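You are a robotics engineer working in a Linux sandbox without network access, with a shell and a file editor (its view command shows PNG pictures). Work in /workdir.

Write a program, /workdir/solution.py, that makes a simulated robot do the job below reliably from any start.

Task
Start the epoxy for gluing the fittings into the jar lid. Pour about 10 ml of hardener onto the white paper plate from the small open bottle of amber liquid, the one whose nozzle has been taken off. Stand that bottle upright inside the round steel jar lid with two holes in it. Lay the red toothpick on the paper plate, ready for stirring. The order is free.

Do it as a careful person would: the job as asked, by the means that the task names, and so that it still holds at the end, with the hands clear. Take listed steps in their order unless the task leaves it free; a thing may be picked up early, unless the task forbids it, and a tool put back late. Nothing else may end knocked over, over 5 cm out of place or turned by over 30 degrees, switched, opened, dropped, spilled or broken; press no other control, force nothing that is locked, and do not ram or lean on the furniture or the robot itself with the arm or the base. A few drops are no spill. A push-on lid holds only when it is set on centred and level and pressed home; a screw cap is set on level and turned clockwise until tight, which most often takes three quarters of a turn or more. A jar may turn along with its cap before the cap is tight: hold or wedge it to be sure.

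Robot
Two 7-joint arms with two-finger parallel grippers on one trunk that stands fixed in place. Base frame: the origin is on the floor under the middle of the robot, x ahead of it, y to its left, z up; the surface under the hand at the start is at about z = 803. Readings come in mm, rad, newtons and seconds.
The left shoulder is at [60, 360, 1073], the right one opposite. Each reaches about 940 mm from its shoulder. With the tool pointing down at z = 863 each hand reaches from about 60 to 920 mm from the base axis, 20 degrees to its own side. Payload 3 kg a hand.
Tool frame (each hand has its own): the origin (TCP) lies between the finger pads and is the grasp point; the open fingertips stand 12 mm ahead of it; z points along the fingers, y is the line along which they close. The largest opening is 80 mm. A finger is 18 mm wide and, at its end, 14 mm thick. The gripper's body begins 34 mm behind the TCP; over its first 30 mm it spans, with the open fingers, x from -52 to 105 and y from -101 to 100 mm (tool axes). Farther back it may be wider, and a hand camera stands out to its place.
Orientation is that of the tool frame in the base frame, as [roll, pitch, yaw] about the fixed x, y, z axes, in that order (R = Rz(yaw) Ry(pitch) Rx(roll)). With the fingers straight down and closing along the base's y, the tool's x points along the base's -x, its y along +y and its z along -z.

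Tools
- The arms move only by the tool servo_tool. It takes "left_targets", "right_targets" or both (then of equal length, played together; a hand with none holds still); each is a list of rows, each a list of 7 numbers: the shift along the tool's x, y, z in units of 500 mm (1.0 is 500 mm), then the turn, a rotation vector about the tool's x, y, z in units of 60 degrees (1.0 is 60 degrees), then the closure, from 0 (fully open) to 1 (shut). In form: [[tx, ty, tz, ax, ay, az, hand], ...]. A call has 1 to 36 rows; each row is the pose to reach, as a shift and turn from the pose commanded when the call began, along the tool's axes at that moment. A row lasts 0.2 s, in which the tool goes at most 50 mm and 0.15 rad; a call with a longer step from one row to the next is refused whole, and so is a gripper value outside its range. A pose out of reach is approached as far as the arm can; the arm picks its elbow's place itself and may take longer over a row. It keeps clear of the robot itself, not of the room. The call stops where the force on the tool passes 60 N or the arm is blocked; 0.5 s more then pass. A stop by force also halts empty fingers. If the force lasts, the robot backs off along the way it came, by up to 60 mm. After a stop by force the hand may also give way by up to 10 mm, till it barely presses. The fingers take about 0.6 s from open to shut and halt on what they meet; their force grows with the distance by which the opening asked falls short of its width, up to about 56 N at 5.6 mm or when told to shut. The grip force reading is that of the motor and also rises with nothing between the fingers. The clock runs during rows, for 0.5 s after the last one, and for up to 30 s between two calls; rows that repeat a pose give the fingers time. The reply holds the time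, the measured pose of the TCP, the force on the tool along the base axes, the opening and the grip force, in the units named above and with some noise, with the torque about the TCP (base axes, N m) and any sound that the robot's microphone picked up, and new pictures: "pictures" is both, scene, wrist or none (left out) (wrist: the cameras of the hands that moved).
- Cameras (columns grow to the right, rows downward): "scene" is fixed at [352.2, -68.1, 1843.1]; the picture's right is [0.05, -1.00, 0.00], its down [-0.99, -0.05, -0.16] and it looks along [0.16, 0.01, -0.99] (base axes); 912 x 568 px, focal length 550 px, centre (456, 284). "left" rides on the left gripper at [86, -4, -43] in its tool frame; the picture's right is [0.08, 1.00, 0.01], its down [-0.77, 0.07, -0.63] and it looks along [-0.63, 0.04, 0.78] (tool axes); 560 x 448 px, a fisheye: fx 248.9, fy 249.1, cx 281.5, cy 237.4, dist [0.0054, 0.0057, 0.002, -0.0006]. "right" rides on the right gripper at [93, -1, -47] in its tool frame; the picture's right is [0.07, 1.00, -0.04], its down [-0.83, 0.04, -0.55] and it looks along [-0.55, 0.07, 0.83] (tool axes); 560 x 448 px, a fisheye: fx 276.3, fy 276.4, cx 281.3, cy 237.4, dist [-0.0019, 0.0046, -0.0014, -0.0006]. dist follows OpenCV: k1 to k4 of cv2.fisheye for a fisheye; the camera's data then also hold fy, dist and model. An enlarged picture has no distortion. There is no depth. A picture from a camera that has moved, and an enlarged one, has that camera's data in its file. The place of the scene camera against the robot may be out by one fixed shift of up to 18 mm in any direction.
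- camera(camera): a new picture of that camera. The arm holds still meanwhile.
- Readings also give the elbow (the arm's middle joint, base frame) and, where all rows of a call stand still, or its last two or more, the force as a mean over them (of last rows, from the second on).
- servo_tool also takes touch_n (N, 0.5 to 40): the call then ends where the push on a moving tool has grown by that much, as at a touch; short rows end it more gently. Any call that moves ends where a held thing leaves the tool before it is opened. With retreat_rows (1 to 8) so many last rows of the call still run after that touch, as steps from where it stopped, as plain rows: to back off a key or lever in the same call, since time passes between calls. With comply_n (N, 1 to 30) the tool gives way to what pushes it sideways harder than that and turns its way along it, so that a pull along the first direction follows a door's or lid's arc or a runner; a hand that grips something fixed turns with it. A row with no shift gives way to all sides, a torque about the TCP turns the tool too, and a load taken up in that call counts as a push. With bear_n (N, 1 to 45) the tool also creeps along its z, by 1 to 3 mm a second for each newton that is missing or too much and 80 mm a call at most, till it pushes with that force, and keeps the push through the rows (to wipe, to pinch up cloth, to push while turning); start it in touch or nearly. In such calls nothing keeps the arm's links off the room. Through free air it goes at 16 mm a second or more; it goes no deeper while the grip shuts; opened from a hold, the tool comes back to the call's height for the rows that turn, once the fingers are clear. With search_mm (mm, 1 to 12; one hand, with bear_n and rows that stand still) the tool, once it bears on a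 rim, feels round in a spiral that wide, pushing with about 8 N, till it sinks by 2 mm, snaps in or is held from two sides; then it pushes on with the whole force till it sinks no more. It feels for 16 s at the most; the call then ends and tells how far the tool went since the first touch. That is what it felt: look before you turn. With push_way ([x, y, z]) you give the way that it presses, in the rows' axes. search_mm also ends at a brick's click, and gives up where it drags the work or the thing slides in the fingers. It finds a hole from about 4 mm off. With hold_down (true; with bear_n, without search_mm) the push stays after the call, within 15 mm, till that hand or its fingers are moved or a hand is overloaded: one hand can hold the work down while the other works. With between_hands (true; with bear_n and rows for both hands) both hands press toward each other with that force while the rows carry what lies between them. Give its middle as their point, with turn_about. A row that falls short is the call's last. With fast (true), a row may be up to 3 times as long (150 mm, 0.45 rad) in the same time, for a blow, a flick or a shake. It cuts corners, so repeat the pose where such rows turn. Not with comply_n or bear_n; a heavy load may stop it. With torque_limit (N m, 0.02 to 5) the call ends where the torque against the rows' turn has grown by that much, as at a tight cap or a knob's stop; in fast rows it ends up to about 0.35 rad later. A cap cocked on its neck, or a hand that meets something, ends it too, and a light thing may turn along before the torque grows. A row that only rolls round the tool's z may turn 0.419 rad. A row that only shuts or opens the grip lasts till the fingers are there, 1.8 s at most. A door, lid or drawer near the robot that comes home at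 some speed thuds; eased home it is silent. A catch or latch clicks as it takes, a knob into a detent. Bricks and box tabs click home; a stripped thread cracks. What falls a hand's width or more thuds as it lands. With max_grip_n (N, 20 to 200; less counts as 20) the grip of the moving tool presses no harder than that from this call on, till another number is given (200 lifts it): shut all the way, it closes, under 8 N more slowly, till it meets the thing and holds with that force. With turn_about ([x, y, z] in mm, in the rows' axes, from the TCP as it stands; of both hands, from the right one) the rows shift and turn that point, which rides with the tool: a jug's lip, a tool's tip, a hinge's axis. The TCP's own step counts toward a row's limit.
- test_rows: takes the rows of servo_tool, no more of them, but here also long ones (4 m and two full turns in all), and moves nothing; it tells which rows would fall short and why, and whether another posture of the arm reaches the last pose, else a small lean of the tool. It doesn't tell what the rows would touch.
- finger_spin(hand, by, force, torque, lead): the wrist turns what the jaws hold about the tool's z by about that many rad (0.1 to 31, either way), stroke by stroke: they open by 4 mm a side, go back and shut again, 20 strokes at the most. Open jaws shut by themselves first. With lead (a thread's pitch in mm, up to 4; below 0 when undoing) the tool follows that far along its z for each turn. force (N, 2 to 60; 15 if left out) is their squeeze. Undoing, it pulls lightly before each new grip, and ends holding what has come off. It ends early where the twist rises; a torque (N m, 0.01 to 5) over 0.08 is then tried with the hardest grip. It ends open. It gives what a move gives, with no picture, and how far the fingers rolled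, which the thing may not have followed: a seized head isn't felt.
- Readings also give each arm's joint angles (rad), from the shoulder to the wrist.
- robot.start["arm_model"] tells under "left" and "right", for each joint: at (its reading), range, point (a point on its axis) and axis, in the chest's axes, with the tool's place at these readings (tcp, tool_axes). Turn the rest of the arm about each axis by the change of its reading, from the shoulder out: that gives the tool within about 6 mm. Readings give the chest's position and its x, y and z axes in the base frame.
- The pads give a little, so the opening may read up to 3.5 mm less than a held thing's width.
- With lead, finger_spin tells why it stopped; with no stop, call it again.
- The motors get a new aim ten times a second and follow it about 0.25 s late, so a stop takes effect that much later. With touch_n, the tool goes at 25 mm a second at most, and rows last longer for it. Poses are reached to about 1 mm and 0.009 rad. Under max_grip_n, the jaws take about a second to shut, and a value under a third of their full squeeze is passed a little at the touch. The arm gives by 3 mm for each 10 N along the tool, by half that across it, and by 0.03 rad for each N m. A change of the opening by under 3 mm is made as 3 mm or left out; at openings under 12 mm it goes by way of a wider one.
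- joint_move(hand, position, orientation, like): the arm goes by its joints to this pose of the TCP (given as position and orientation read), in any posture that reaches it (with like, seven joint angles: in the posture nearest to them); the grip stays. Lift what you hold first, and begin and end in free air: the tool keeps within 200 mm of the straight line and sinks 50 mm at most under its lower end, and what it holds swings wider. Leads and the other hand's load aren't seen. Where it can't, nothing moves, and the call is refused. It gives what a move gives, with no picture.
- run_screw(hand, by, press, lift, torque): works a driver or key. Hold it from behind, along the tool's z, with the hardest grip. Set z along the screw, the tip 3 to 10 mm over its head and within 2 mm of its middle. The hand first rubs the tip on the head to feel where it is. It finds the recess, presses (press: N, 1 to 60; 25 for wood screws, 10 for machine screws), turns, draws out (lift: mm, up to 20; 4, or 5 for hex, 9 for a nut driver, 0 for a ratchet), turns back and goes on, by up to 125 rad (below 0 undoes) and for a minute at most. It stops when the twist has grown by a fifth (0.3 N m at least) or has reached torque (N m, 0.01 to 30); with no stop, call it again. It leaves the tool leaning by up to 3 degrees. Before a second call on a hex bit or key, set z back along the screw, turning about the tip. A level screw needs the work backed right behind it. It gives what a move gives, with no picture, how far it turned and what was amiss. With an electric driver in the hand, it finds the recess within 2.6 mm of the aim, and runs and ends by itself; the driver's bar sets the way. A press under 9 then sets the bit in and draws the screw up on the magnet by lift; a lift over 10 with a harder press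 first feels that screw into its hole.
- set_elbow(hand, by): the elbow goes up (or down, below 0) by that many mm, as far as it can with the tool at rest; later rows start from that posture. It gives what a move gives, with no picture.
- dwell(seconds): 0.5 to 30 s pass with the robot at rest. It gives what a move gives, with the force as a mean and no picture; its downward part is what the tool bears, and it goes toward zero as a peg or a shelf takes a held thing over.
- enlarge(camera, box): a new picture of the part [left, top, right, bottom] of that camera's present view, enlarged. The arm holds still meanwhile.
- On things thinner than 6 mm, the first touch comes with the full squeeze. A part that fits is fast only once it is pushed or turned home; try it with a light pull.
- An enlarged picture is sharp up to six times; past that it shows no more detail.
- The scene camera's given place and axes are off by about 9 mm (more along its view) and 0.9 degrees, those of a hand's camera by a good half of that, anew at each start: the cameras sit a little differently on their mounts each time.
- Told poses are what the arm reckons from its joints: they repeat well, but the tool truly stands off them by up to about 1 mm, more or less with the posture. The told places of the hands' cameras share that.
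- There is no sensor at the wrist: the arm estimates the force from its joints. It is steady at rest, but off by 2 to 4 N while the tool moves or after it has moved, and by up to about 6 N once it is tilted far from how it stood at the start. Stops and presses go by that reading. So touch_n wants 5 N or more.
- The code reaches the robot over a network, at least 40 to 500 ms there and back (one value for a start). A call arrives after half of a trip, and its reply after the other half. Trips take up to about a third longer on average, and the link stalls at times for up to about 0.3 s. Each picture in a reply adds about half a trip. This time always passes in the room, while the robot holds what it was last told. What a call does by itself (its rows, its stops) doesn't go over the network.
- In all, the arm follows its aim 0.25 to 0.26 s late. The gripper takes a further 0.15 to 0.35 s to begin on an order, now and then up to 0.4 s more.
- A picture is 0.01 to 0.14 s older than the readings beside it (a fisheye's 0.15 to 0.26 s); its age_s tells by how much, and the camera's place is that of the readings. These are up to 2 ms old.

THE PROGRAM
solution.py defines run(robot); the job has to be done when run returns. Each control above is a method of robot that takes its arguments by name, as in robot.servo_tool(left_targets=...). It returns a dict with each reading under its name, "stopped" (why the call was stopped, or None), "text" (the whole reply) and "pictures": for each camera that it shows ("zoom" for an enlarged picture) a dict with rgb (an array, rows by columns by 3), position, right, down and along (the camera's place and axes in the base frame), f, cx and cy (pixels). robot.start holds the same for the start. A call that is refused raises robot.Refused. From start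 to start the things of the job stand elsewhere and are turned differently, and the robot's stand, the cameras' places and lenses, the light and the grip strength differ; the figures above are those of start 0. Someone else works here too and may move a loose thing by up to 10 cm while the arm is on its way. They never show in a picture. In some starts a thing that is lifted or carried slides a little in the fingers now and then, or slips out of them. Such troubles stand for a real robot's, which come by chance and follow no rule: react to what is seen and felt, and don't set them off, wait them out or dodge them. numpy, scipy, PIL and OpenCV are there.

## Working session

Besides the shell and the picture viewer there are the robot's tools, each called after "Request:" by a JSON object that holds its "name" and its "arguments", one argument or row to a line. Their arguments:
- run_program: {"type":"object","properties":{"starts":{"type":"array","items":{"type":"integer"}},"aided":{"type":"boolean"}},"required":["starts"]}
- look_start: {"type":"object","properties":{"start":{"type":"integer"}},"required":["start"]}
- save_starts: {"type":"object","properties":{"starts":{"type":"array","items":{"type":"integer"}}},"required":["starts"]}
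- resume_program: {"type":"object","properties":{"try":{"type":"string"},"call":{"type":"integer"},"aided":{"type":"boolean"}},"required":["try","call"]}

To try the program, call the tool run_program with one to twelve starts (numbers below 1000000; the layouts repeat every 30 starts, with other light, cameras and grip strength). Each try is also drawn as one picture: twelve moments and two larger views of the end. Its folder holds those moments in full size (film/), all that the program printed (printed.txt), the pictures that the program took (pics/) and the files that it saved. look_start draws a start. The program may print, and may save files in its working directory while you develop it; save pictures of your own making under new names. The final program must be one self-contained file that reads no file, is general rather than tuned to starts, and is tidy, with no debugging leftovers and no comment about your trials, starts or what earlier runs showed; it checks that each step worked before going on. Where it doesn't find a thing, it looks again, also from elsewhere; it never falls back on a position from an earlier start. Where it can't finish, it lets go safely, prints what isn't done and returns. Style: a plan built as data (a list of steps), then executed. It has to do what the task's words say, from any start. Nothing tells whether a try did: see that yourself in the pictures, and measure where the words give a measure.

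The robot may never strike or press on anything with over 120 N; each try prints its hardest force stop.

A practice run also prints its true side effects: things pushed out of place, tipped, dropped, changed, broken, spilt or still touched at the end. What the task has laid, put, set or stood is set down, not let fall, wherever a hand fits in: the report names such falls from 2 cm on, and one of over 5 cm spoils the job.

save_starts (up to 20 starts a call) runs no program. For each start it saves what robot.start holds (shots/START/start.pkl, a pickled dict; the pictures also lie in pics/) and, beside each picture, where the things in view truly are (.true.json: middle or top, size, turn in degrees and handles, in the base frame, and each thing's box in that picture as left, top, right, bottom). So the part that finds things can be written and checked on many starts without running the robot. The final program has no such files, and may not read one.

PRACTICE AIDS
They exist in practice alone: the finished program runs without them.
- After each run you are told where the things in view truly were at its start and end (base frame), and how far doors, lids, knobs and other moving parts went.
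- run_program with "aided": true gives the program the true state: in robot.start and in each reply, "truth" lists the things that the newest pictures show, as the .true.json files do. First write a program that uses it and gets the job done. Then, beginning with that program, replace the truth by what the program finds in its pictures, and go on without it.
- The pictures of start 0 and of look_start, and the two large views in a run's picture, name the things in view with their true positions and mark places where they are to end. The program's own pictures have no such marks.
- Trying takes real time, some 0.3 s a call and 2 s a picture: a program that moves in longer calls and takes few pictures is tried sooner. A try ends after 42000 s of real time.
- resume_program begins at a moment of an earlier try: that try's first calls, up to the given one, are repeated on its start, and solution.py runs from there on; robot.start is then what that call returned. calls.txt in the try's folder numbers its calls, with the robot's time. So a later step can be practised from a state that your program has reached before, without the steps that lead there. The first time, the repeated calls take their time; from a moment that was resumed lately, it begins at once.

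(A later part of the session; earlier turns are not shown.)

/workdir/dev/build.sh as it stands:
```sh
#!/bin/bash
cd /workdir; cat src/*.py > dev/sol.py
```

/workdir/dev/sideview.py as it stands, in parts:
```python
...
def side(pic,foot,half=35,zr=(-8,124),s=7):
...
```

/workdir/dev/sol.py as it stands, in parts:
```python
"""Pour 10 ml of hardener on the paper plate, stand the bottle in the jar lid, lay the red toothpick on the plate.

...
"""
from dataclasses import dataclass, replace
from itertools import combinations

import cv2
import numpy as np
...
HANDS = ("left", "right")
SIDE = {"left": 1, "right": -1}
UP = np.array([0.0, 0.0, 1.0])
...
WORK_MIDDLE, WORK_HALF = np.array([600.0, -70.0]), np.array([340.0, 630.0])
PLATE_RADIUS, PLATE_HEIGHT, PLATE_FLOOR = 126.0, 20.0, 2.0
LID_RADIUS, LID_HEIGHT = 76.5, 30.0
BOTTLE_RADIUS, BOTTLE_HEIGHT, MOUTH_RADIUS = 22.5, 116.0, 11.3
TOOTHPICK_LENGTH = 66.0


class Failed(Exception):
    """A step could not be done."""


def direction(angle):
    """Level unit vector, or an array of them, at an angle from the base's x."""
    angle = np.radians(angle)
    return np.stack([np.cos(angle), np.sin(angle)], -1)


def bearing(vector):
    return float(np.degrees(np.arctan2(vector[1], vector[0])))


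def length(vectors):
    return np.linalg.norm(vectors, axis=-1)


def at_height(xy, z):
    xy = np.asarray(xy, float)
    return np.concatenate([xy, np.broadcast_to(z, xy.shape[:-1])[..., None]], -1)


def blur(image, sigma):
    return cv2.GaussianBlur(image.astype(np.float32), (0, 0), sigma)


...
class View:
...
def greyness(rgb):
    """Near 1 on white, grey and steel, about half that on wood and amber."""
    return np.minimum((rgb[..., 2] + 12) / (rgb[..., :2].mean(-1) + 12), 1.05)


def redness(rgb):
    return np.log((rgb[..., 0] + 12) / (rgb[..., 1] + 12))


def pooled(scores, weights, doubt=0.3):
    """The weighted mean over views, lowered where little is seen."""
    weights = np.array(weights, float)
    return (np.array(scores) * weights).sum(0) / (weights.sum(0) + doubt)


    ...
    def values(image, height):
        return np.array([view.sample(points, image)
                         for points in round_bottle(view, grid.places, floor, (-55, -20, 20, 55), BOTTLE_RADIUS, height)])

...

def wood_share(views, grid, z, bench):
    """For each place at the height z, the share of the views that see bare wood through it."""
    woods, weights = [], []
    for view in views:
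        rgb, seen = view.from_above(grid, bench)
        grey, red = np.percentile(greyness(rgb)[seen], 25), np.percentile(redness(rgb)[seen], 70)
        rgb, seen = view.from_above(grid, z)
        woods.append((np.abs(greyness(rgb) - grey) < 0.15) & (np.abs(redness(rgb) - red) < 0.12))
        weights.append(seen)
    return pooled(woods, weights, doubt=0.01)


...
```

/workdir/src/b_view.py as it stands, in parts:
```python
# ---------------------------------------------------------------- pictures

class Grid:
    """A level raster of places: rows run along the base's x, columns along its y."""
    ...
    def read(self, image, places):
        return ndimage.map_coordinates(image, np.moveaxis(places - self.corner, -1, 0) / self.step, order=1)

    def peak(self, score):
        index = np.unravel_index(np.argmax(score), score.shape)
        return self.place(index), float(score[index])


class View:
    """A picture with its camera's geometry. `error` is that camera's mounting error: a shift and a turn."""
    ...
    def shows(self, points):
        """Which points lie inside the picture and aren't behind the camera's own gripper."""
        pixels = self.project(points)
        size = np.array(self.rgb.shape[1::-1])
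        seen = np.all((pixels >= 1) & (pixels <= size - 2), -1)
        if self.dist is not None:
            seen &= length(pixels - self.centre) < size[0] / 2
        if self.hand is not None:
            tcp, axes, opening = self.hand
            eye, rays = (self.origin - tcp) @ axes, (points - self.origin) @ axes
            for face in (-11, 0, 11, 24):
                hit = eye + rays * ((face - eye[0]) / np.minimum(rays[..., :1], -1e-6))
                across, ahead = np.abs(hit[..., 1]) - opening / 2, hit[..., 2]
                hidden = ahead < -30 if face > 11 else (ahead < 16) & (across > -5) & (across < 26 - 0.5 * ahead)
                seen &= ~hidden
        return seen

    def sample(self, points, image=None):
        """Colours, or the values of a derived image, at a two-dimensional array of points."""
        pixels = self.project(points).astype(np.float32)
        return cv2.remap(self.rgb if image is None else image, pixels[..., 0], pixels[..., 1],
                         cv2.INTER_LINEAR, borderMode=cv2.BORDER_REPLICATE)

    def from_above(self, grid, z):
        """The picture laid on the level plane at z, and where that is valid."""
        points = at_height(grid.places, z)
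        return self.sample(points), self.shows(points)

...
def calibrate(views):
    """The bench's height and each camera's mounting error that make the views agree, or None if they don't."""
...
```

```bash
cd /workdir; python3 - <<'E'
s=open('src/a_head.py').read()
s=s.replace("from dataclasses import dataclass, replace\nfrom itertools import combinations\n","from dataclasses import dataclass, replace\nfrom itertools import combinations, product\nfrom typing import Callable, NamedTuple\n")
s=s.replace('''TOOTHPICK_LENGTH = 66.0
''','''TOOTHPICK_LENGTH = 66.0

DOSE_ML, ENOUGH_ML = 10.0, 8.8
PUDDLE_DEPTH = 3.5

OPEN, FINGERTIP = 80.0, 12.0
GRIP_HEIGHT, GRIP_PITCH, GRIP_NEWTONS = 73.0, 30.0, 30.0
CARRY_HEIGHT, TRAVEL_HEIGHT, LIP_HEIGHT = 60.0, 210.0, 40.0
SIDE_REACH, DOWN_REACH = 850.0, 810.0
''')
open('src/a_head.py','w').write(s)
s=open('src/b_view.py').read()
s=s.replace('''            for face in (-11, 0, 11, 24):
                hit = eye + rays * ((face - eye[0]) / np.minimum(rays[..., :1], -1e-6))
                across, ahead = np.abs(hit[..., 1]) - opening / 2, hit[..., 2]
                hidden = ahead < -30 if face > 11 else (ahead < 16) & (across > -5) & (across < 26 - 0.5 * ahead)
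                seen &= ~hidden
''','''            for face in (-11, 0, 11, 24):
                hit = eye + rays * ((face - eye[0]) / np.minimum(rays[..., :1], -1e-6))
                across, ahead = np.abs(hit[..., 1]) - opening / 2, hit[..., 2]
                hidden = ahead < -30 if face > 11 else (ahead < 16) & (across > -5) & (across < 26 - 0.5 * ahead)
                if face == 0 and fits_bottle(opening):
                    hidden |= (ahead < 34) & (across < 5)
                seen &= ~hidden
''').replace("behind the camera's own gripper.","behind the camera's own gripper or the bottle in it.")
open('src/b_view.py','w').write(s)
s=open('src/a_head.py').read()
s=s.rstrip()+'''


def fits_bottle(opening):
    return abs(opening - 2 * BOTTLE_RADIUS + 2) < 6


'''
open('src/a_head.py','w').write(s)
s=open('src/c_find.py').read()
a=s.index('def wood_share')
s=s[:a]+'''def free_room(views, grid, bench):
    """For each place, how far the bare wood of the bench reaches all round it."""
    woods, weights = [], []
    for view in views:
        rgb, seen = view.from_above(grid, bench)
        grey, red = greyness(rgb), redness(rgb)
        woods.append((np.abs(grey - np.percentile(grey[seen], 25)) < 0.15)
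                     & (np.abs(red - np.percentile(red[seen], 70)) < 0.12))
        weights.append(seen)
    return grid.step * ndimage.distance_transform_edt(np.pad(pooled(woods, weights, 0.01) > 0.6, 1))[1:-1, 1:-1]


def mouth_redness(view, middle, floor):
    """How much redder than the bottle's wall the view down its mouth is."""
    radii = np.array([1, 2, 3, MOUTH_RADIUS])[:, None, None]
    red = redness(view.sample(at_height(middle + radii * direction(np.arange(0, 360, 15)), floor + BOTTLE_HEIGHT)))
    return np.median(red[:-1]) - np.median(red[-1])


def wet_places(view, plate, bench):
    """The places on the plate that amber liquid covers, one for each square mm."""
    grid = Grid(plate, 95, 1.0)
    rgb, seen = view.from_above(grid, bench + PLATE_FLOOR + PUDDLE_DEPTH / 2)
    seen &= length(grid.places - plate) < 95
    if not seen.any():
        return np.empty((0, 2))
    grey = blur(greyness(rgb), 0.7)
    paper = np.percentile(grey[seen], 70)
    wet = seen & (grey < 0.8 * paper)
    if wet.any():
        wet = seen & (grey < (paper + np.median(grey[wet])) / 2)
    wet = ndimage.binary_fill_holes(ndimage.binary_closing(wet, iterations=2))
    return grid.places[ndimage.binary_opening(wet, iterations=2)]


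DBG=0
'''
open('src/c_find.py','w').write(s)
E
cat > src/d_arms.py <<'E'
# ---------------------------------------------------------------- moving

@dataclass(frozen=True, eq=False)
class Pose:
    """A place of the TCP with the jaws level; the fingers point along `heading`, lowered by `pitch`."""
    position: np.ndarray
    heading: float
    pitch: float

    @property
    def axes(self):
        ahead = at_height(direction(self.heading), 0.0)
        cos, sin = direction(self.pitch)
        x, z = ahead * sin + UP * cos, ahead * cos - UP * sin
        return np.column_stack([x, np.cross(z, x), z])

    def shifted(self, up=0.0, back=0.0):
        return replace(self, position=self.position + at_height(-back * direction(self.heading), up))

    def at_level(self, z):
        return self.shifted(up=z - self.position[2])

    def toward(self, other, share):
        return Pose(self.position + share * (other.position - self.position),
                    self.heading + share * (other.heading - self.heading),
                    self.pitch + share * (other.pitch - self.pitch))


def stepped(start, poses, step, turn):
    """The way through the poses in steps of at most this shift and turn."""
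    way = []
    for goal in poses:
        count = int(np.ceil(max(length(goal.position - start.position) / step,
                                np.hypot(goal.heading - start.heading, goal.pitch - start.pitch) / turn, 1)))
        way += [start.toward(goal, (i + 1) / count) for i in range(count)]
        start = goal
    return way


class Arms:
    """The robot's controls in terms of poses in the base frame."""
    MOST_ROWS = 36

    def __init__(self, robot):
        self.robot = robot
        self.readings = dict(robot.start)
        self.headings = {hand: -SIDE[hand] * 120.0 for hand in HANDS}
        self.openings = dict.fromkeys(HANDS, OPEN)
        self.camera_errors = {}

    def frame(self, hand):
        return (np.array(self.readings[f"{hand}_position"], float),
                Rotation.from_euler("xyz", self.readings[f"{hand}_orientation"]).as_matrix())

    def pose(self, hand):
        position, axes = self.frame(hand)
        heading = (bearing(axes[:, 1]) + 270 - self.headings[hand]) % 360 - 180 + self.headings[hand]
        return Pose(position, heading, bearing([axes[2, 0], -axes[2, 2]]))

    def width(self, hand):
        return self.readings[f"{hand}_gripper_width"]

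    def views(self, reply):
        return [View(camera, picture, self.camera_errors.get(camera, np.zeros(6)),
                     (*self.frame(camera), self.width(camera)) if camera in HANDS else None)
                for camera, picture in reply["pictures"].items()]

    def rows(self, hand, poses):
        position, axes = self.frame(hand)
        return [[*((pose.position - position) @ axes / 500).tolist(),
                 *(Rotation.from_matrix(axes.T @ pose.axes).as_rotvec(degrees=True) / 60).tolist(),
                 1 - self.openings[hand] / OPEN] for pose in poses]

    def servo(self, rows, **options):
        reply = self.robot.servo_tool(**{f"{hand}_targets": rows[hand] for hand in rows}, **options)
        self.readings.update(reply)
        return reply

    def move_all(self, routes, step=35.0, turn=7.5, **options):
        """Take each hand through its poses, the hands together."""
        ways = {hand: stepped(self.pose(hand), poses, step, turn) for hand, poses in routes.items()}
        count = max(map(len, ways.values()))
        for first in range(0, count, self.MOST_ROWS):
            parts = {hand: [way[min(i, len(way) - 1)] for i in range(first, min(first + self.MOST_ROWS, count))]
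                     for hand, way in ways.items()}
            reply = self.servo({hand: self.rows(hand, part) for hand, part in parts.items()},
                               **(options if first + self.MOST_ROWS >= count else {}))
            self.headings.update({hand: part[len(part) // 2].heading for hand, part in parts.items()})
            if reply["stopped"]:
                raise Failed(f"the move was stopped: {reply['stopped']}")
            for hand, part in parts.items():
                position, axes = self.frame(hand)
                if length(position - part[-1].position) > 6 or np.abs(axes - part[-1].axes).max() > 0.06:
                    raise Failed(f"the {hand} hand fell short of its aim")
        return reply

    def move(self, hand, *poses, **options):
        return self.move_all({hand: poses}, **options)

    def look_from(self, hand, *poses, **options):
        """Go through the poses, come to rest and take the hand's picture."""
        return self.views(self.move(hand, *poses, poses[-1], poses[-1], pictures="wrist", **options))

    def reaches(self, hand, *poses):
        rows = self.rows(hand, stepped(self.pose(hand), poses, 150, 30))
        try:
            return "fall short" not in self.robot.test_rows(**{f"{hand}_targets": rows})["text"]
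        except self.robot.Refused:
            return False

    def grip(self, hand, opening):
        self.openings[hand] = opening
        self.servo({hand: [[0.0] * 6 + [1 - opening / OPEN]] * 3}, max_grip_n=GRIP_NEWTONS)
        return self.width(hand)

    def touch_down(self, hand, depth):
        """Sink slowly until the hand or its load bears on something, then ease off. Tells the height of the touch."""
        start = self.pose(hand)
        unloaded = self.readings[f"{hand}_ft_force"][2]
        way = stepped(start, [start.shifted(up=-depth)], max(1.2, depth / (self.MOST_ROWS - 1)), 1)
        if not self.servo({hand: self.rows(hand, way)}, touch_n=6)["stopped"]:
            raise Failed("nothing was felt under the hand")
        excess = self.readings[f"{hand}_ft_force"][2] - unloaded - 3
        if excess > 0:
            self.servo({hand: self.rows(hand, [self.pose(hand).shifted(up=0.15 * excess)])})
        return self.pose(hand).position[2]


E
cat > src/e_job.py <<'E'
# ---------------------------------------------------------------- postures

SURVEY = [
    {"left": Pose(np.array([560.0, 260, 1090]), -100, 52), "right": Pose(np.array([540.0, -360, 1090]), 100, 52)},
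    {"left": Pose(np.array([640.0, 130, 1060]), -165, 55), "right": Pose(np.array([660.0, -200, 1060]), 165, 55)},
    {"left": Pose(np.array([520.0, 440, 1050]), -80, 25), "right": Pose(np.array([520.0, -500, 1050]), 80, 25)},
]
ASIDE = {hand: Pose(np.array([480.0, 560 * side, 1100]), -90 * side, 55) for hand, side in SIDE.items()}


def from_shoulder(hand, place):
    return np.asarray(place)[..., :2] - (60, 360 * SIDE[hand])


def inward(hand, place, turn):
    """The heading that is turned from the line from the shoulder to a place toward the other arm's side."""
    return bearing(from_shoulder(hand, place)) - SIDE[hand] * turn


def side_heading(hand, place):
    """The heading that keeps the wrist well inside its limits when the hand holds the bottle upright at a place."""
    return inward(hand, place, np.interp(length(from_shoulder(hand, place)), (350, 500, 875), (125, 100, 27)))


def bottle_pose(place, floor, heading):
    """The grip on the upright bottle."""
    return Pose(at_height(place, floor + GRIP_HEIGHT), heading, GRIP_PITCH)


def pour_pose(spot, bench, heading, tilt):
    """The grip on the bottle that leans forward by `tilt`, its lip over a spot and all of it clear of the plate."""
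    lip = at_height(MOUTH_RADIUS * direction(heading), BOTTLE_HEIGHT - GRIP_HEIGHT) @ bottle_pose(spot, 0, heading).axes
    pose = Pose(at_height(spot, bench + LIP_HEIGHT + BOTTLE_HEIGHT * max(direction(tilt)[0], 0)),
                heading, GRIP_PITCH + tilt)
    return replace(pose, position=pose.position - pose.axes @ lip)


def pinch_pose(hand, toothpick, floor):
    """Fingers straight down, their tips on the floor at either side of the toothpick."""
    turn = (SIDE[hand] * (bearing(from_shoulder(hand, toothpick)) - toothpick[2]) - 85) % 180 + 85
    return Pose(at_height(toothpick[:2], floor + FINGERTIP), inward(hand, toothpick, turn), 90)


# ---------------------------------------------------------------- the job

class Job:
    """What is known of the bench, and the steps that work on it."""

    def __init__(self, robot):
        self.arms = Arms(robot)
        self.bench = None
        self.places = dict.fromkeys(("plate", "lid", "bottle", "toothpick"))
        self.grid = Grid(WORK_MIDDLE, WORK_HALF, 3.0)
        self.room = None
        self.poured_ml = 0.0
        self.holding = dict.fromkeys(HANDS)

    # -------- looking

    def find(self, name, views, grid):
        finder = {"plate": find_plate, "lid": find_lid, "bottle": find_bottle, "toothpick": find_toothpick}[name]
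        return finder(views, grid, self.bench)

    def survey(self):
        """Look over the bench from all round, calibrate the cameras on it and find the things."""
        views = []
        for poses in SURVEY:
            views += self.arms.views(self.arms.move_all({hand: [poses[hand]] * 3 for hand in HANDS}, pictures="wrist"))
        views += self.arms.views(self.arms.robot.camera(camera="scene"))
        if self.bench is None:
            calibration = calibrate(views)
            if calibration is None:
                raise Failed("the cameras don't agree on the bench")
            self.bench, self.arms.camera_errors = calibration
        self.room = free_room(views, self.grid, self.bench)
        self.places = {name: self.find(name, views, self.grid) for name in self.places}

    def follow(self, hand, name, route_to):
        """Look at a thing from close by until it is seen where the hand went to look for it."""
        for _ in range(4):
            expected = self.places[name]
            route = route_to(expected)
            near = Grid(expected, 115, 2.0)
            found = self.find(name, self.arms.look_from(hand, *route), near)
            if found is None:
                found = self.find(name, self.arms.look_from(hand, route[-1].shifted(up=60, back=50)), near)
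            if found is None:
                break
            self.places[name] = found
            if length(found[:2] - expected[:2]) < 10:
                return found
        raise Failed(f"the {name} is not where it was")

    def lies_in(self, name, holder, radius):
        thing, holder = self.places[name], self.places[holder]
        return thing is not None and holder is not None and length(thing[:2] - holder) < radius

    def undone(self):
        parts = {"pour": self.poured_ml >= ENOUGH_ML,
                 "stand": self.lies_in("bottle", "lid", LID_RADIUS - BOTTLE_RADIUS),
                 "lay": self.lies_in("toothpick", "plate", PLATE_RADIUS - TOOTHPICK_LENGTH / 2)}
        return [part for part, done in parts.items() if not done]

    def free_spot(self, cost):
        """The bare piece of bench at which `cost` is least."""
        return self.grid.peak(20 * np.minimum(self.room, 60) - cost(self.grid.places))[0]

    # -------- ways

    def over(self, hand, goal):
        """A way to a pose that passes over everything on the bench."""
        here, z = self.arms.pose(hand), self.bench + TRAVEL_HEIGHT
        return [here.at_level(max(z, here.position[2])), goal.at_level(z), goal]

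    def carry(self, hand, goal):
        """A way to a pose by one at middling reach, where the wrist is free to turn."""
        middle = self.arms.pose(hand).toward(goal, 0.5)
        arm = from_shoulder(hand, middle.position)
        place = middle.position[:2] + arm * (np.clip(length(arm), 420, 640) / length(arm) - 1)
        return [Pose(at_height(place, middle.position[2]), side_heading(hand, place), middle.pitch), goal]

    def make_way(self, hand):
        other = HANDS[1 - HANDS.index(hand)]
        self.arms.move(other, ASIDE[other])

    # -------- the bottle

    def take_bottle(self, hand):
        def grasp(place):
            return bottle_pose(place, self.bench, side_heading(hand, place))

        self.make_way(hand)
        self.arms.openings[hand] = OPEN
        place = self.follow(hand, "bottle", lambda place: self.over(hand, grasp(place).shifted(up=15, back=105)))
        view, = self.arms.look_from(hand, grasp(place).shifted(up=8, back=60), grasp(place), step=15)
        if mouth_redness(view, place, self.bench) < 0.15:
            self.arms.move(hand, grasp(place).shifted(up=15, back=80))
            raise Failed("no amber liquid shows between the fingers")
        self.holding[hand] = "bottle"
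        if fits_bottle(self.arms.grip(hand, 0)):
            self.arms.move(hand, grasp(place).shifted(up=CARRY_HEIGHT), step=12)
        if not fits_bottle(self.arms.width(hand)):
            raise Failed("the bottle is not in the fingers")

    def stand_bottle(self, hand, place, heading):
        pose = bottle_pose(place, self.bench, heading)
        self.arms.move(hand, pose.shifted(up=CARRY_HEIGHT), pose.shifted(up=20), step=15)
        self.arms.touch_down(hand, 34)
        self.arms.grip(hand, OPEN)
        self.holding[hand], self.places["bottle"] = None, place
        away = self.arms.pose(hand).shifted(up=25, back=70)
        self.arms.move(hand, away, away.at_level(self.bench + TRAVEL_HEIGHT), step=20)

    def pass_bottle(self, hand):
        """Stand the bottle where both hands reach it."""
        spot = self.free_spot(lambda places: np.maximum(*(length(from_shoulder(arm, places)) for arm in HANDS)))
        heading = side_heading(hand, spot)
        self.arms.move(hand, *self.carry(hand, bottle_pose(spot, self.bench + CARRY_HEIGHT, heading)))
        self.stand_bottle(hand, spot, heading)

    def stand_in_lid(self, hand):
        def route_to(lid):
            return self.carry(hand, bottle_pose(lid, self.bench + CARRY_HEIGHT, side_heading(hand, lid)).shifted(back=80))

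        lid = self.follow(hand, "lid", route_to)
        self.stand_bottle(hand, lid, side_heading(hand, lid))

    # -------- pouring

    def pour(self, hand):
        def aim(plate):
            arm = from_shoulder(hand, plate)
            spot = plate - 25 * arm / length(arm)
            return spot, inward(hand, spot, np.interp(length(arm), (400, 550, 700, 820), (115, 95, 95, 110)))

        def tilted(plate, tilt):
            spot, heading = aim(plate)
            return pour_pose(spot, self.bench, heading, tilt)

        for _ in range(3):
            plate = self.follow(hand, "plate", lambda plate: self.carry(hand, tilted(plate, 35).shifted(up=25)))
            self.measure_puddle(hand, tilted(plate, 55))
            if self.poured_ml < ENOUGH_ML:
                self.trickle(hand, *aim(plate))
                self.measure_puddle(hand, *[tilted(plate, 55)] * 10)
            self.arms.move(hand, tilted(plate, 35).shifted(up=25))
            if self.poured_ml >= ENOUGH_ML:
                return
        raise Failed("too little came out of the bottle")

    def measure_puddle(self, hand, *poses):
        view, = self.arms.look_from(hand, *poses)
        self.poured_ml = len(wet_places(view, self.places["plate"], self.bench)) * PUDDLE_DEPTH / 1000

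    def trickle(self, hand, spot, heading):
        """Lean the bottle for a thin, steady stream and right it when the puddle is about to hold the dose."""
        tilt, before, history = 72.0, self.poured_ml, []
        for _ in range(80):
            view, = self.arms.views(self.arms.move(hand, pour_pose(spot, self.bench, heading, tilt), pictures="wrist"))
            wet = wet_places(view, self.places["plate"], self.bench) - spot
            across = wet[wet @ direction(heading) > -10] @ direction(heading + 90)
            width = np.ptp(across) if len(across) else 0.0
            self.poured_ml = np.pi / 4 * width ** 2 * PUDDLE_DEPTH / 1000
            history = history[-2:] + [(self.arms.readings["clock"], self.poured_ml)]
            seconds, gain = np.subtract(history[-1], history[0])
            flow = max(gain, 0) / max(seconds, 1)
            if self.poured_ml + flow * (0.8 + seconds / 2) > DOSE_ML or tilt > 115:
                break
            tilt += 1.5 if self.poured_ml < before + 0.3 else np.clip(1.0 - flow, -0.5, 0.7)
        self.arms.move(hand, *(pour_pose(spot, self.bench, heading, back) for back in np.arange(tilt - 7, 55, -7)))

    # -------- the toothpick

    def take_toothpick(self, hand):
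        self.make_way(hand)
        self.arms.openings[hand] = 22
        place = self.follow(hand, "toothpick",
                            lambda place: self.over(hand, pinch_pose(hand, place, self.bench).shifted(up=60)))
        pinch = pinch_pose(hand, place, self.bench)
        self.arms.move(hand, pinch.shifted(up=6), step=15)
        self.arms.touch_down(hand, 18)
        self.arms.grip(hand, 0)
        self.holding[hand] = "toothpick"
        self.check_toothpick(hand, self.arms.look_from(hand, pinch.shifted(up=CARRY_HEIGHT), step=12))

    def check_toothpick(self, hand, views):
        tips = self.arms.pose(hand).position - FINGERTIP * UP
        print('held', tips)

    def lay_toothpick(self, hand, spot, floor):
        pose = replace(self.arms.pose(hand), position=at_height(spot, floor + FINGERTIP))
        self.arms.move(hand, pose.shifted(up=CARRY_HEIGHT), pose.shifted(up=8), step=15)
        self.arms.touch_down(hand, 20)
        self.arms.grip(hand, 14)
        self.holding[hand] = None
        self.arms.move(hand, pose.shifted(up=20), pose.at_level(self.bench + TRAVEL_HEIGHT))

    def lay_on_plate(self, hand):
        def route_to(plate):
            return self.over(hand, Pose(at_height(plate, self.bench + 140), inward(hand, plate, 120), 90))

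        plate = self.follow(hand, "plate", route_to)
        view, = self.arms.views(self.arms.readings)
        wet = wet_places(view, plate, self.bench)
        away = bearing(plate - wet.mean(0)) if len(wet) else 0.0
        spot = plate + 48 * direction(away)
        self.arms.move(hand, pinch_pose(hand, np.append(spot, away + 90), self.bench).shifted(up=100))
        self.lay_toothpick(hand, spot, self.bench + PLATE_FLOOR)

    # -------- after a mishap

    def let_go(self):
        """Set down what the hands still hold and raise them."""
        for hand in HANDS:
            here = self.arms.pose(hand)
            if self.holding[hand] == "bottle" and self.arms.width(hand) > MOUTH_RADIUS:
                spot = self.free_spot(lambda places: length(places - here.position[:2]))
                heading = side_heading(hand, spot)
                self.arms.move(hand, *self.carry(hand, bottle_pose(spot, self.bench + CARRY_HEIGHT, heading)))
                self.stand_bottle(hand, spot, heading)
            elif self.bench is not None and here.position[2] < self.bench + TRAVEL_HEIGHT - 10:
                self.arms.grip(hand, OPEN)
                self.holding[hand] = None
                self.arms.move(hand, here.at_level(self.bench + TRAVEL_HEIGHT))


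# ---------------------------------------------------------------- the plan

class Step(NamedTuple):
    action: Callable
    arguments: tuple = ()


def choose_hands(errands):
    """A hand for each (place, reach) in turn: in reach, with few changes of hand and little stretching."""
    def cost(hands):
        over = np.array([length(from_shoulder(hand, place)) - reach for hand, (place, reach) in zip(hands, errands)])
        return 100 * over.clip(0).sum() + 500 * sum(a != b for a, b in zip(hands, hands[1:])) + over.max()

    return min(product(HANDS, repeat=len(errands)), key=cost)


def make_plan(job):
    """The steps for what is still to do with the things that were found, ending with a look at the result."""
    undone, plan = job.undone(), []
    plate, lid, bottle, toothpick = (job.places[name] for name in ("plate", "lid", "bottle", "toothpick"))
    if {"pour", "stand"} & set(undone) and all(place is not None for place in (plate, lid, bottle)):
        errands = {Job.take_bottle: (bottle, SIDE_REACH), Job.pour: (plate, DOWN_REACH + 25),
                   Job.stand_in_lid: (lid, SIDE_REACH)}
        if "pour" not in undone:
            del errands[Job.pour]
        hands = choose_hands(list(errands.values()))
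        for action, hand, last_hand in zip(errands, hands, hands[:1] + hands):
            if hand != last_hand:
                plan += [Step(Job.pass_bottle, (last_hand,)), Step(Job.take_bottle, (hand,))]
            plan.append(Step(action, (hand,)))
    if "lay" in undone and plate is not None and toothpick is not None and (plan or "pour" not in undone):
        hand = min(HANDS, key=lambda hand: max(length(from_shoulder(hand, place)) for place in (toothpick, plate)))
        plan += [Step(Job.take_toothpick, (hand,)), Step(Job.lay_on_plate, (hand,))]
    return plan + [Step(Job.survey)]


def execute(job, plan):
    """Carry out the steps until one fails."""
    for action, arguments in plan:
        try:
            action(job, *arguments)
        except (Failed, job.arms.robot.Refused) as trouble:
            print(f"{action.__name__} failed: {trouble}")
            return False
    return True


def run(robot):
    job = Job(robot)
    for _ in range(2):
        if not execute(job, make_plan(job)):
            execute(job, [Step(Job.let_go), Step(Job.survey)])
        if not job.undone():
            return
    print("Not done:", ", ".join(job.undone()))
E
cat > dev/trace.py <<'E'


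# ======== dev tracing
import pickle as _pk, time as _t
_LOG=open('log.txt','a',buffering=1); _T0=_t.time()
np.set_printoptions(precision=1,suppress=True,linewidth=200)
def log(*a): print(*a,file=_LOG)
class _Spy:
    def __init__(s,r): s._r=r; s.start=r.start; s.Refused=r.Refused; s.n=0; s.last=dict(r.start)
    def __getattr__(s,name):
        def f(**k):
            s.n+=1
            try: r=getattr(s._r,name)(**k)
            except s.Refused as e: log(s.n,name,'REFUSED',e); raise
            s.last.update(r); L=s.last
            hs=[h for h in HANDS if h+'_targets' in k]
            log('   #%d %s t=%.1f (%.0f)'%(s.n,name,L['clock'],_t.time()-_T0),*[f"{h[0]}x{len(k[h+'_targets'])} {L[h+'_position']} F{L[h+'_ft_force']} w{L[h+'_gripper_width']} g{L[h+'_grasp_force']} q{L[h+'_joint angles']}" for h in hs],r['stopped'] or '',
                *[f'| {x} {v}' for x,v in r.items() if not(x.startswith(('left_','right_','chest')) or 'joints allow' in x or x in('clock','text','stopped','pictures','truth'))])
            if r.get('pictures'): _pk.dump({'pics':r['pictures'],'state':{x:v for x,v in L.items() if x not in('pictures','arm_model')},'truth':r.get('truth'),'job':_state()},open(f'd{s.n:03d}_{_STEP[-1]}.pkl','wb'))
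            return r
        return f
_STEP=['']; _JOB=[]
def _state():
    if not _JOB: return None
    j=_JOB[0]; return {**{k:v for k,v in j.__dict__.items() if k not in('arms','grid','room')},'arms':{k:v for k,v in j.arms.__dict__.items() if k not in('robot','readings')}}
def _wrap(name):
    f=getattr(Job,name)
    def g(job,*a,**k):
        _JOB[:]=[job]; _STEP.append(name); log(name,*[x for x in a if isinstance(x,(str,float,np.ndarray))])
        try: r=f(job,*a,**k)
        except Exception as e: log(name,'FAILED',repr(e)); raise
        finally: _STEP.pop()
        log('=',name,'' if r is None or isinstance(r,list) else r,*([job.bench,job.places,job.undone()] if name=='survey' else []),*(['ml %.2f'%job.poured_ml] if name in('measure_puddle','trickle') else []))
        return r
    g.__name__=name; setattr(Job,name,g)
for _n in('survey','find','take_bottle','stand_bottle','pass_bottle','stand_in_lid','pour','measure_puddle','trickle','take_toothpick','check_toothpick','pass_toothpick','lay_toothpick','lay_on_plate','let_go'):
    if hasattr(Job,_n): _wrap(_n)
_run=run
def run(robot): _run(_Spy(robot))
E
cat > dev/mk.sh <<'E'
#!/bin/bash
cd /workdir; bash dev/build.sh; cat dev/sol.py dev/trace.py "$@" > solution.py; python3 -m pyflakes solution.py 2>/dev/null | head; python3 -c "import ast;ast.parse(open('solution.py').read())"
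E
sed -i 's/^            if self.poured_ml + flow/            log("tilt %.1f w %.1f ml %.2f flow %.2f"%(tilt,width,self.poured_ml,flow))  #DEV\n&/' src/e_job.py
bash dev/mk.sh; wc -l solution.py
```

```text
917 solution.py
```

Request:
{"name": "run_program", "arguments": {
  "starts": [0,3]
}}

```text
start 0: the program ran to its end; ended at 95 s after 43 calls; force stops 0; side effects: none; picture: runs/014_start0/film.png
truly, at the start (base frame, mm): 
truly, at the end (base frame, mm): 
truly, parts that move: red valve lever turns from 90 (shut) to 0 (open) degrees: 24 at the start, 24 to 24 on the way, 24 at the end
pour failed: the right hand fell short of its aim
Not done: stand, lay

start 3: the program ran to its end; ended at 59 s after 19 calls; force stops 0; side effects: none; picture: runs/014_start3/film.png
truly, at the start (base frame, mm): 
truly, at the end (base frame, mm): 
truly, parts that move: red valve lever turns from 90 (shut) to 0 (open) degrees: 24 at the start, 24 to 24 on the way, 24 at the end
pour failed: the left hand fell short of its aim
Not done: pour, stand, lay
```

```bash
cd /workdir; cut -c1-260 runs/014_start0/log.txt; cut -c1-260 runs/014_start3/log.txt | sed -n '11,32p'
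```

```text
survey
   #1 servo_tool t=3.5 (3) lx14 [559.9, 260.7, 1090.5] F[0.6, 1.2, 0.6] w79.9 g0.0 q[-0.056, -0.056, 0.035, 2.136, 0.684, 1.292, 1.101] rx14 [540.3, -359.6, 1090.4] F[4.5, -0.1, 0.0] w79.9 g0.0 q[-0.096, -0.075, -0.127, 2.14, 0.599, 1.403, 0.972] 
   #2 servo_tool t=6.7 (6) lx11 [639.6, 130.2, 1059.2] F[-0.3, 0.3, 0.0] w79.9 g0.1 q[0.138, 0.635, 0.197, 1.178, 0.215, 1.848, 0.6] rx11 [660.3, -200.5, 1061.1] F[0.2, -4.6, 0.3] w79.9 g0.1 q[0.112, 0.656, 0.086, 1.124, 0.22, 1.911, 0.469] 
   #3 servo_tool t=10.7 (9) lx15 [521.0, 440.1, 1049.9] F[-1.4, -0.9, -1.3] w79.9 g0.0 q[-0.387, 0.038, -0.164, 2.253, 1.007, 1.548, 0.771] rx15 [519.0, -499.2, 1050.2] F[4.8, -0.4, 3.5] w79.9 g0.1 q[-0.393, 0.127, -0.274, 2.136, 0.958, 1.649, 0.737] 
   #4 camera t=10.7 (10)  | taken 
find plate
= find [771.5 -16.7]
find lid
= find [ 429.4 -241.3]
find bottle
= find [529.5 289. ]
find toothpick
= find [558.5  39.5  24.4]
= survey  804.4399640433959 {'plate': array([771.5, -16.7]), 'lid': array([ 429.4, -241.3]), 'bottle': array([529.5, 289. ]), 'toothpick': array([558.5,  39.5,  24.4])} ['pour', 'stand', 'lay']
take_bottle right
   #5 servo_tool t=21.6 (24) lx5 [480.7, 560.3, 1099.6] F[0.9, -0.7, -1.5] w79.9 g0.0 q[-0.429, -0.058, -0.211, 2.068, 0.468, 1.529, 0.812] 
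   #6 servo_tool t=27.8 (28) rx27 [539.8, 183.8, 890.8] F[4.9, -0.5, 1.7] w79.9 g0.1 q[0.41, 0.696, 0.401, 1.754, 1.452, 0.59, 0.895] 
find bottle
= find [530. 289.]
   #7 servo_tool t=30.9 (30) rx11 [529.7, 289.4, 877.7] F[6.4, -0.1, 2.2] w79.9 g0.1 q[0.593, 0.909, 0.393, 1.438, 1.365, 0.485, 1.045] 
   #8 servo_tool t=34.0 (33) rx3 [529.8, 289.3, 878.0] F[6.1, -0.9, 2.6] w43.2 g26.1 q[0.593, 0.909, 0.393, 1.44, 1.365, 0.485, 1.045] 
   #9 servo_tool t=35.7 (35) rx5 [529.5, 289.0, 936.7] F[5.1, -0.3, 0.0] w43.2 g26.0 q[0.597, 0.792, 0.379, 1.491, 1.312, 0.506, 1.155] 
= take_bottle 
pour right
   #10 servo_tool t=39.8 (40) rx17 [767.3, -53.2, 936.4] F[1.9, -1.5, -1.3] w43.2 g26.0 q[0.295, 1.218, 0.031, 0.475, 0.367, 1.632, 1.143]  | right hand out of reach, approached as far as the arm can row 15 (row 15: the arm is stretched; short by 3.0 mm and 0.
find plate
= find [773.2 -13.9]
measure_puddle right
   #11 servo_tool t=41.6 (43) rx5 [778.5, -55.6, 895.7] F[0.0, -0.9, -0.3] w43.2 g25.6 q[0.429, 1.018, -0.093, 0.93, 0.176, 1.236, 1.147] 
= measure_puddle  ml 0.00
trickle right [750.7 -24.8] 132.47871797547663
   #12 servo_tool t=43.1 (48) rx3 [781.3, -58.5, 877.4] F[0.8, 0.3, -0.9] w43.2 g26.3 q[0.588, 0.962, -0.243, 1.133, -0.009, 1.0, 1.29] 
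tilt 72.0 w 0.0 ml 0.00 flow 0.00
   #13 servo_tool t=44.2 (64) rx1 [779.5, -56.9, 876.4] F[1.2, -0.7, -1.3] w43.2 g26.0 q[0.604, 0.956, -0.255, 1.154, -0.023, 0.979, 1.306] 
tilt 73.5 w 0.0 ml 0.00 flow 0.00
   #14 servo_tool t=45.3 (79) rx1 [781.1, -57.9, 873.9] F[-0.1, -1.3, 0.4] w43.2 g26.4 q[0.614, 0.962, -0.267, 1.159, -0.042, 0.963, 1.312] 
tilt 75.0 w 0.0 ml 0.00 flow 0.00
   #15 servo_tool t=46.4 (91) rx1 [781.0, -56.4, 872.3] F[-0.2, -0.8, 0.0] w43.2 g25.9 q[0.63, 0.969, -0.281, 1.155, -0.056, 0.965, 1.339] 
tilt 76.5 w 0.0 ml 0.00 flow 0.00
   #16 servo_tool t=47.5 (105) rx1 [781.2, -59.0, 871.1] F[1.1, -0.2, -1.8] w43.2 g25.7 q[0.646, 0.965, -0.3, 1.178, -0.075, 0.941, 1.358] 
tilt 78.0 w 0.0 ml 0.00 flow 0.00
   #17 servo_tool t=48.6 (122) rx1 [780.3, -56.2, 868.3] F[0.6, -0.5, -0.8] w43.2 g25.9 q[0.66, 0.967, -0.309, 1.185, -0.089, 0.929, 1.368] 
tilt 79.5 w 0.0 ml 0.00 flow 0.00
   #18 servo_tool t=49.7 (140) rx1 [780.8, -58.5, 867.9] F[-0.4, 0.8, -1.1] w43.2 g25.7 q[0.677, 0.967, -0.33, 1.203, -0.112, 0.908, 1.391] 
tilt 81.0 w 0.0 ml 0.00 flow 0.00
   #19 servo_tool t=50.8 (156) rx1 [779.4, -56.8, 864.6] F[-0.9, -0.5, 0.3] w43.2 g25.6 q[0.695, 0.974, -0.346, 1.206, -0.129, 0.902, 1.412] 
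tilt 82.5 w 0.0 ml 0.00 flow 0.00
   #20 servo_tool t=51.9 (175) rx1 [780.7, -57.2, 863.2] F[-1.1, -0.9, -0.5] w43.2 g26.3 q[0.707, 0.979, -0.36, 1.21, -0.143, 0.892, 1.428] 
tilt 84.0 w 0.0 ml 0.00 flow 0.00
   #21 servo_tool t=52.9 (196) rx1 [780.7, -57.0, 862.0] F[-0.2, 0.0, -0.4] w43.2 g25.9 q[0.721, 0.981, -0.374, 1.22, -0.159, 0.876, 1.447] 
tilt 85.5 w 0.0 ml 0.00 flow 0.00
   #22 servo_tool t=54.0 (216) rx1 [780.0, -58.0, 858.9] F[-1.3, -0.1, -0.3] w43.2 g26.3 q[0.74, 0.99, -0.394, 1.225, -0.182, 0.871, 1.471] 
tilt 87.0 w 8.6 ml 0.20 flow 0.10
   #23 servo_tool t=55.1 (233) rx1 [779.9, -56.3, 857.6] F[1.2, 0.4, -0.8] w43.2 g26.1 q[0.752, 0.993, -0.405, 1.234, -0.192, 0.857, 1.489] 
tilt 88.5 w 16.4 ml 0.74 flow 0.34
   #24 servo_tool t=56.2 (251) rx1 [779.8, -56.2, 857.3] F[0.2, -0.3, -0.3] w43.2 g25.6 q[0.763, 0.998, -0.417, 1.232, -0.202, 0.859, 1.499] 
tilt 89.2 w 25.0 ml 1.72 flow 0.69
   #25 servo_tool t=57.3 (266) rx1 [779.9, -57.3, 855.7] F[-0.6, -0.7, -0.4] w43.2 g26.2 q[0.761, 0.998, -0.417, 1.234, -0.202, 0.855, 1.499] 
tilt 89.5 w 29.9 ml 2.46 flow 0.78
   #26 servo_tool t=58.4 (283) rx1 [780.0, -56.2, 856.6] F[0.2, -0.4, -0.3] w43.2 g25.9 q[0.768, 1.0, -0.424, 1.234, -0.211, 0.853, 1.51] 
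tilt 89.7 w 35.6 ml 3.49 flow 0.81
   #27 servo_tool t=59.5 (296) rx1 [779.9, -56.1, 856.2] F[0.2, -0.5, -0.3] w43.2 g25.6 q[0.768, 1.002, -0.424, 1.234, -0.209, 0.853, 1.51] 
tilt 89.9 w 39.7 ml 4.34 flow 0.86
   #28 servo_tool t=60.6 (310) rx1 [779.9, -56.3, 855.8] F[0.2, -0.5, -0.3] w43.2 g26.1 q[0.768, 1.002, -0.424, 1.234, -0.209, 0.853, 1.51] 
tilt 90.0 w 44.1 ml 5.35 flow 0.84
   #29 servo_tool t=61.7 (325) rx1 [778.7, -57.4, 855.4] F[0.4, -1.0, -0.4] w43.2 g25.7 q[0.778, 1.002, -0.433, 1.241, -0.216, 0.852, 1.525] 
tilt 90.2 w 47.7 ml 6.25 flow 0.87
   #30 servo_tool t=62.8 (346) rx1 [780.1, -56.2, 856.2] F[-0.6, -0.8, 0.2] w43.2 g25.9 q[0.771, 0.997, -0.426, 1.246, -0.215, 0.838, 1.511] 
tilt 90.3 w 52.6 ml 7.60 flow 1.02
   #31 servo_tool t=63.9 (366) rx1 [780.3, -56.0, 855.9] F[-0.9, -0.7, 0.5] w43.2 g25.7 q[0.77, 1.007, -0.426, 1.223, -0.211, 0.864, 1.511] 
tilt 90.3 w 56.2 ml 8.69 flow 1.11
   #32 servo_tool t=65.7 (403) rx5 [777.6, -55.8, 894.6] F[0.3, -0.2, -1.5] w43.2 g26.0 q[0.436, 1.004, -0.096, 0.958, 0.168, 1.215, 1.154] 
= trickle  ml 8.69
measure_puddle right
   #33 servo_tool t=68.9 (428) rx12 [779.7, -55.8, 896.5] F[1.4, -1.6, -0.3] w43.2 g25.7 q[0.431, 1.011, -0.093, 0.944, 0.171, 1.22, 1.15] 
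= measure_puddle  ml 13.84
   #34 servo_tool t=70.4 (442) rx3 [774.6, -51.9, 924.0] F[2.1, -2.5, -1.8] w43.2 g25.3 q[0.325, 1.253, 0.007, 0.431, 0.297, 1.599, 1.138]  | right hand out of reach, approached as far as the arm can row 3 (row 3: the arm is stretched; short by 12.0 mm and 0.1
pour FAILED Failed('the right hand fell short of its aim')
let_go
   #35 servo_tool t=73.6 (507) rx11 [703.3, -198.0, 937.9] F[6.0, 0.5, 1.4] w43.2 g25.7 q[-0.195, 0.531, 0.274, 1.864, 1.196, 0.986, 0.911] 
stand_bottle right [ 704. -199.] 82.14594902023484
   #36 servo_tool t=75.2 (516) rx4 [703.9, -199.7, 897.1] F[5.8, -0.5, 1.3] w43.2 g26.2 q[-0.192, 0.614, 0.269, 1.836, 1.197, 0.969, 0.862] 
   #37 servo_tool t=79.8 (526) rx29 [704.0, -200.0, 877.7] F[5.7, -1.8, 2.1] w43.2 g26.1 q[-0.192, 0.653, 0.271, 1.826, 1.208, 0.953, 0.826] stopped in row 20 (right hand): the force on the tool changed by as much as was asked; the commanded pose now lies on t
   #38 servo_tool t=81.5 (528) rx3 [704.1, -200.1, 877.7] F[5.9, -1.7, 2.1] w79.9 g0.1 q[-0.192, 0.653, 0.271, 1.826, 1.208, 0.953, 0.826] 
   #39 servo_tool t=84.3 (531) rx10 [694.3, -269.0, 1014.2] F[4.6, 0.3, 2.4] w79.9 g0.1 q[-0.284, 0.382, 0.216, 1.876, 1.101, 1.168, 1.007] 
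= stand_bottle 
= let_go 
survey
   #40 servo_tool t=87.2 (535) lx11 [559.4, 259.7, 1090.5] F[1.4, -0.6, 0.9] w79.9 g0.1 q[-0.12, -0.061, 0.101, 2.142, 0.684, 1.286, 1.105] rx11 [540.5, -360.3, 1089.7] F[3.3, -0.6, 0.7] w79.9 g0.0 q[-0.346, -0.075, 0.112, 2.142, 0.623, 1.412, 0.951] 
   #41 servo_tool t=90.5 (539) lx11 [639.4, 129.7, 1060.6] F[2.0, 0.0, -0.6] w79.9 g0.0 q[0.099, 0.644, 0.258, 1.173, 0.187, 1.85, 0.609] rx11 [659.4, -199.8, 1059.7] F[1.1, -2.1, -1.4] w79.9 g0.0 q[-0.028, 0.674, 0.311, 1.129, 0.105, 1.899, 0.534] 
   #42 servo_tool t=94.5 (544) lx15 [520.2, 440.3, 1049.7] F[0.5, 0.1, 1.4] w79.9 g0.0 q[-0.445, 0.038, -0.108, 2.255, 1.005, 1.55, 0.771] rx15 [519.1, -499.5, 1050.2] F[5.9, -1.0, 3.0] w79.9 g0.0 q[-0.606, 0.124, -0.054, 2.136, 0.939, 1.63, 0.75] 
   #43 camera t=94.5 (545)  | taken 
find plate
= find [771.5 -16.8]
find lid
= find [ 430.2 -241.4]
find bottle
= find [ 703.  -199.5]
find toothpick
= find [558.6  39.6  24.5]
= survey  804.4399640433959 {'plate': array([771.5, -16.8]), 'lid': array([ 430.2, -241.4]), 'bottle': array([ 703. , -199.5]), 'toothpick': array([558.6,  39.6,  24.5])} ['stand', 'lay']
= find [484.5  82.5]
find toothpick
= find [490.2 318.7  62.7]
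= survey  795.6390754453838 {'plate': array([ 564.4, -270.6]), 'lid': array([720.6, 160.3]), 'bottle': array([484.5,  82.5]), 'toothpick': array([490.2, 318.7,  62.7])} ['pour', 'stand', 'lay']
take_bottle left
   #5 servo_tool t=21.0 (23) rx5 [480.2, -560.5, 1100.7] F[-1.4, -0.3, 0.8] w79.9 g0.1 q[-0.368, -0.063, -0.272, 2.072, 0.463, 1.525, 0.822] 
   #6 servo_tool t=24.9 (27) lx16 [554.7, 161.4, 882.4] F[-0.3, 1.0, 1.2] w79.9 g0.0 q[0.049, 0.595, 0.07, 1.841, 0.754, 1.496, 0.581] 
find bottle
= find [485.  84.]
   #7 servo_tool t=27.7 (29) lx10 [484.9, 84.3, 868.0] F[-0.5, 1.4, 0.2] w79.9 g0.1 q[0.143, 0.499, 0.148, 2.065, 0.871, 1.307, 0.567] 
   #8 servo_tool t=30.3 (31) lx3 [485.1, 84.4, 868.7] F[-0.2, 0.8, 1.1] w42.2 g28.2 q[0.143, 0.497, 0.148, 2.065, 0.869, 1.309, 0.569] 
   #9 servo_tool t=32.0 (33) lx5 [484.7, 83.9, 928.6] F[-1.0, 0.5, -2.1] w42.2 g28.3 q[0.127, 0.377, 0.154, 2.082, 0.867, 1.395, 0.639] 
= take_bottle 
pour left
   #10 servo_tool t=35.3 (38) lx14 [573.2, -217.9, 926.3] F[1.1, -2.7, -2.3] w42.2 g28.2 q[0.681, 1.269, 0.195, 0.428, 0.253, 1.627, 1.192]  | left hand out of reach, approached as far as the arm can row 12 (row 12: the arm is stretched; short by 23.0 mm and 0
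pour FAILED Failed('the left hand fell short of its aim')
let_go
   #11 servo_tool t=38.3 (42) lx9 [499.5, -91.5, 930.0] F[-1.1, 2.2, -1.5] w42.2 g28.4 q[0.087, 0.557, 0.545, 1.927, 0.995, 0.981, 0.909] 
stand_bottle left [500. -91.] -120.38504946165779
   #12 servo_tool t=39.8 (44) lx4 [499.4, -91.2, 887.3] F[-0.4, 1.6, -0.2] w42.2 g28.0 q[0.105, 0.646, 0.531, 1.909, 0.993, 0.937, 0.853] 
   #13 servo_tool t=44.3 (49) lx29 [499.9, -91.1, 868.6] F[-0.8, 1.5, 0.5] w42.2 g27.9 q[0.112, 0.684, 0.522, 1.897, 0.99, 0.918, 0.831] stopped in row 20 (left hand): the force on the tool changed by as much as was asked; the commanded pose now lies on the ro
   #14 servo_tool t=46.0 (51) lx3 [499.8, -91.0, 868.7] F[-0.7, 0.9, 0.7] w79.9 g0.0 q[0.113, 0.686, 0.52, 1.895, 0.983, 0.923, 0.833] 
```

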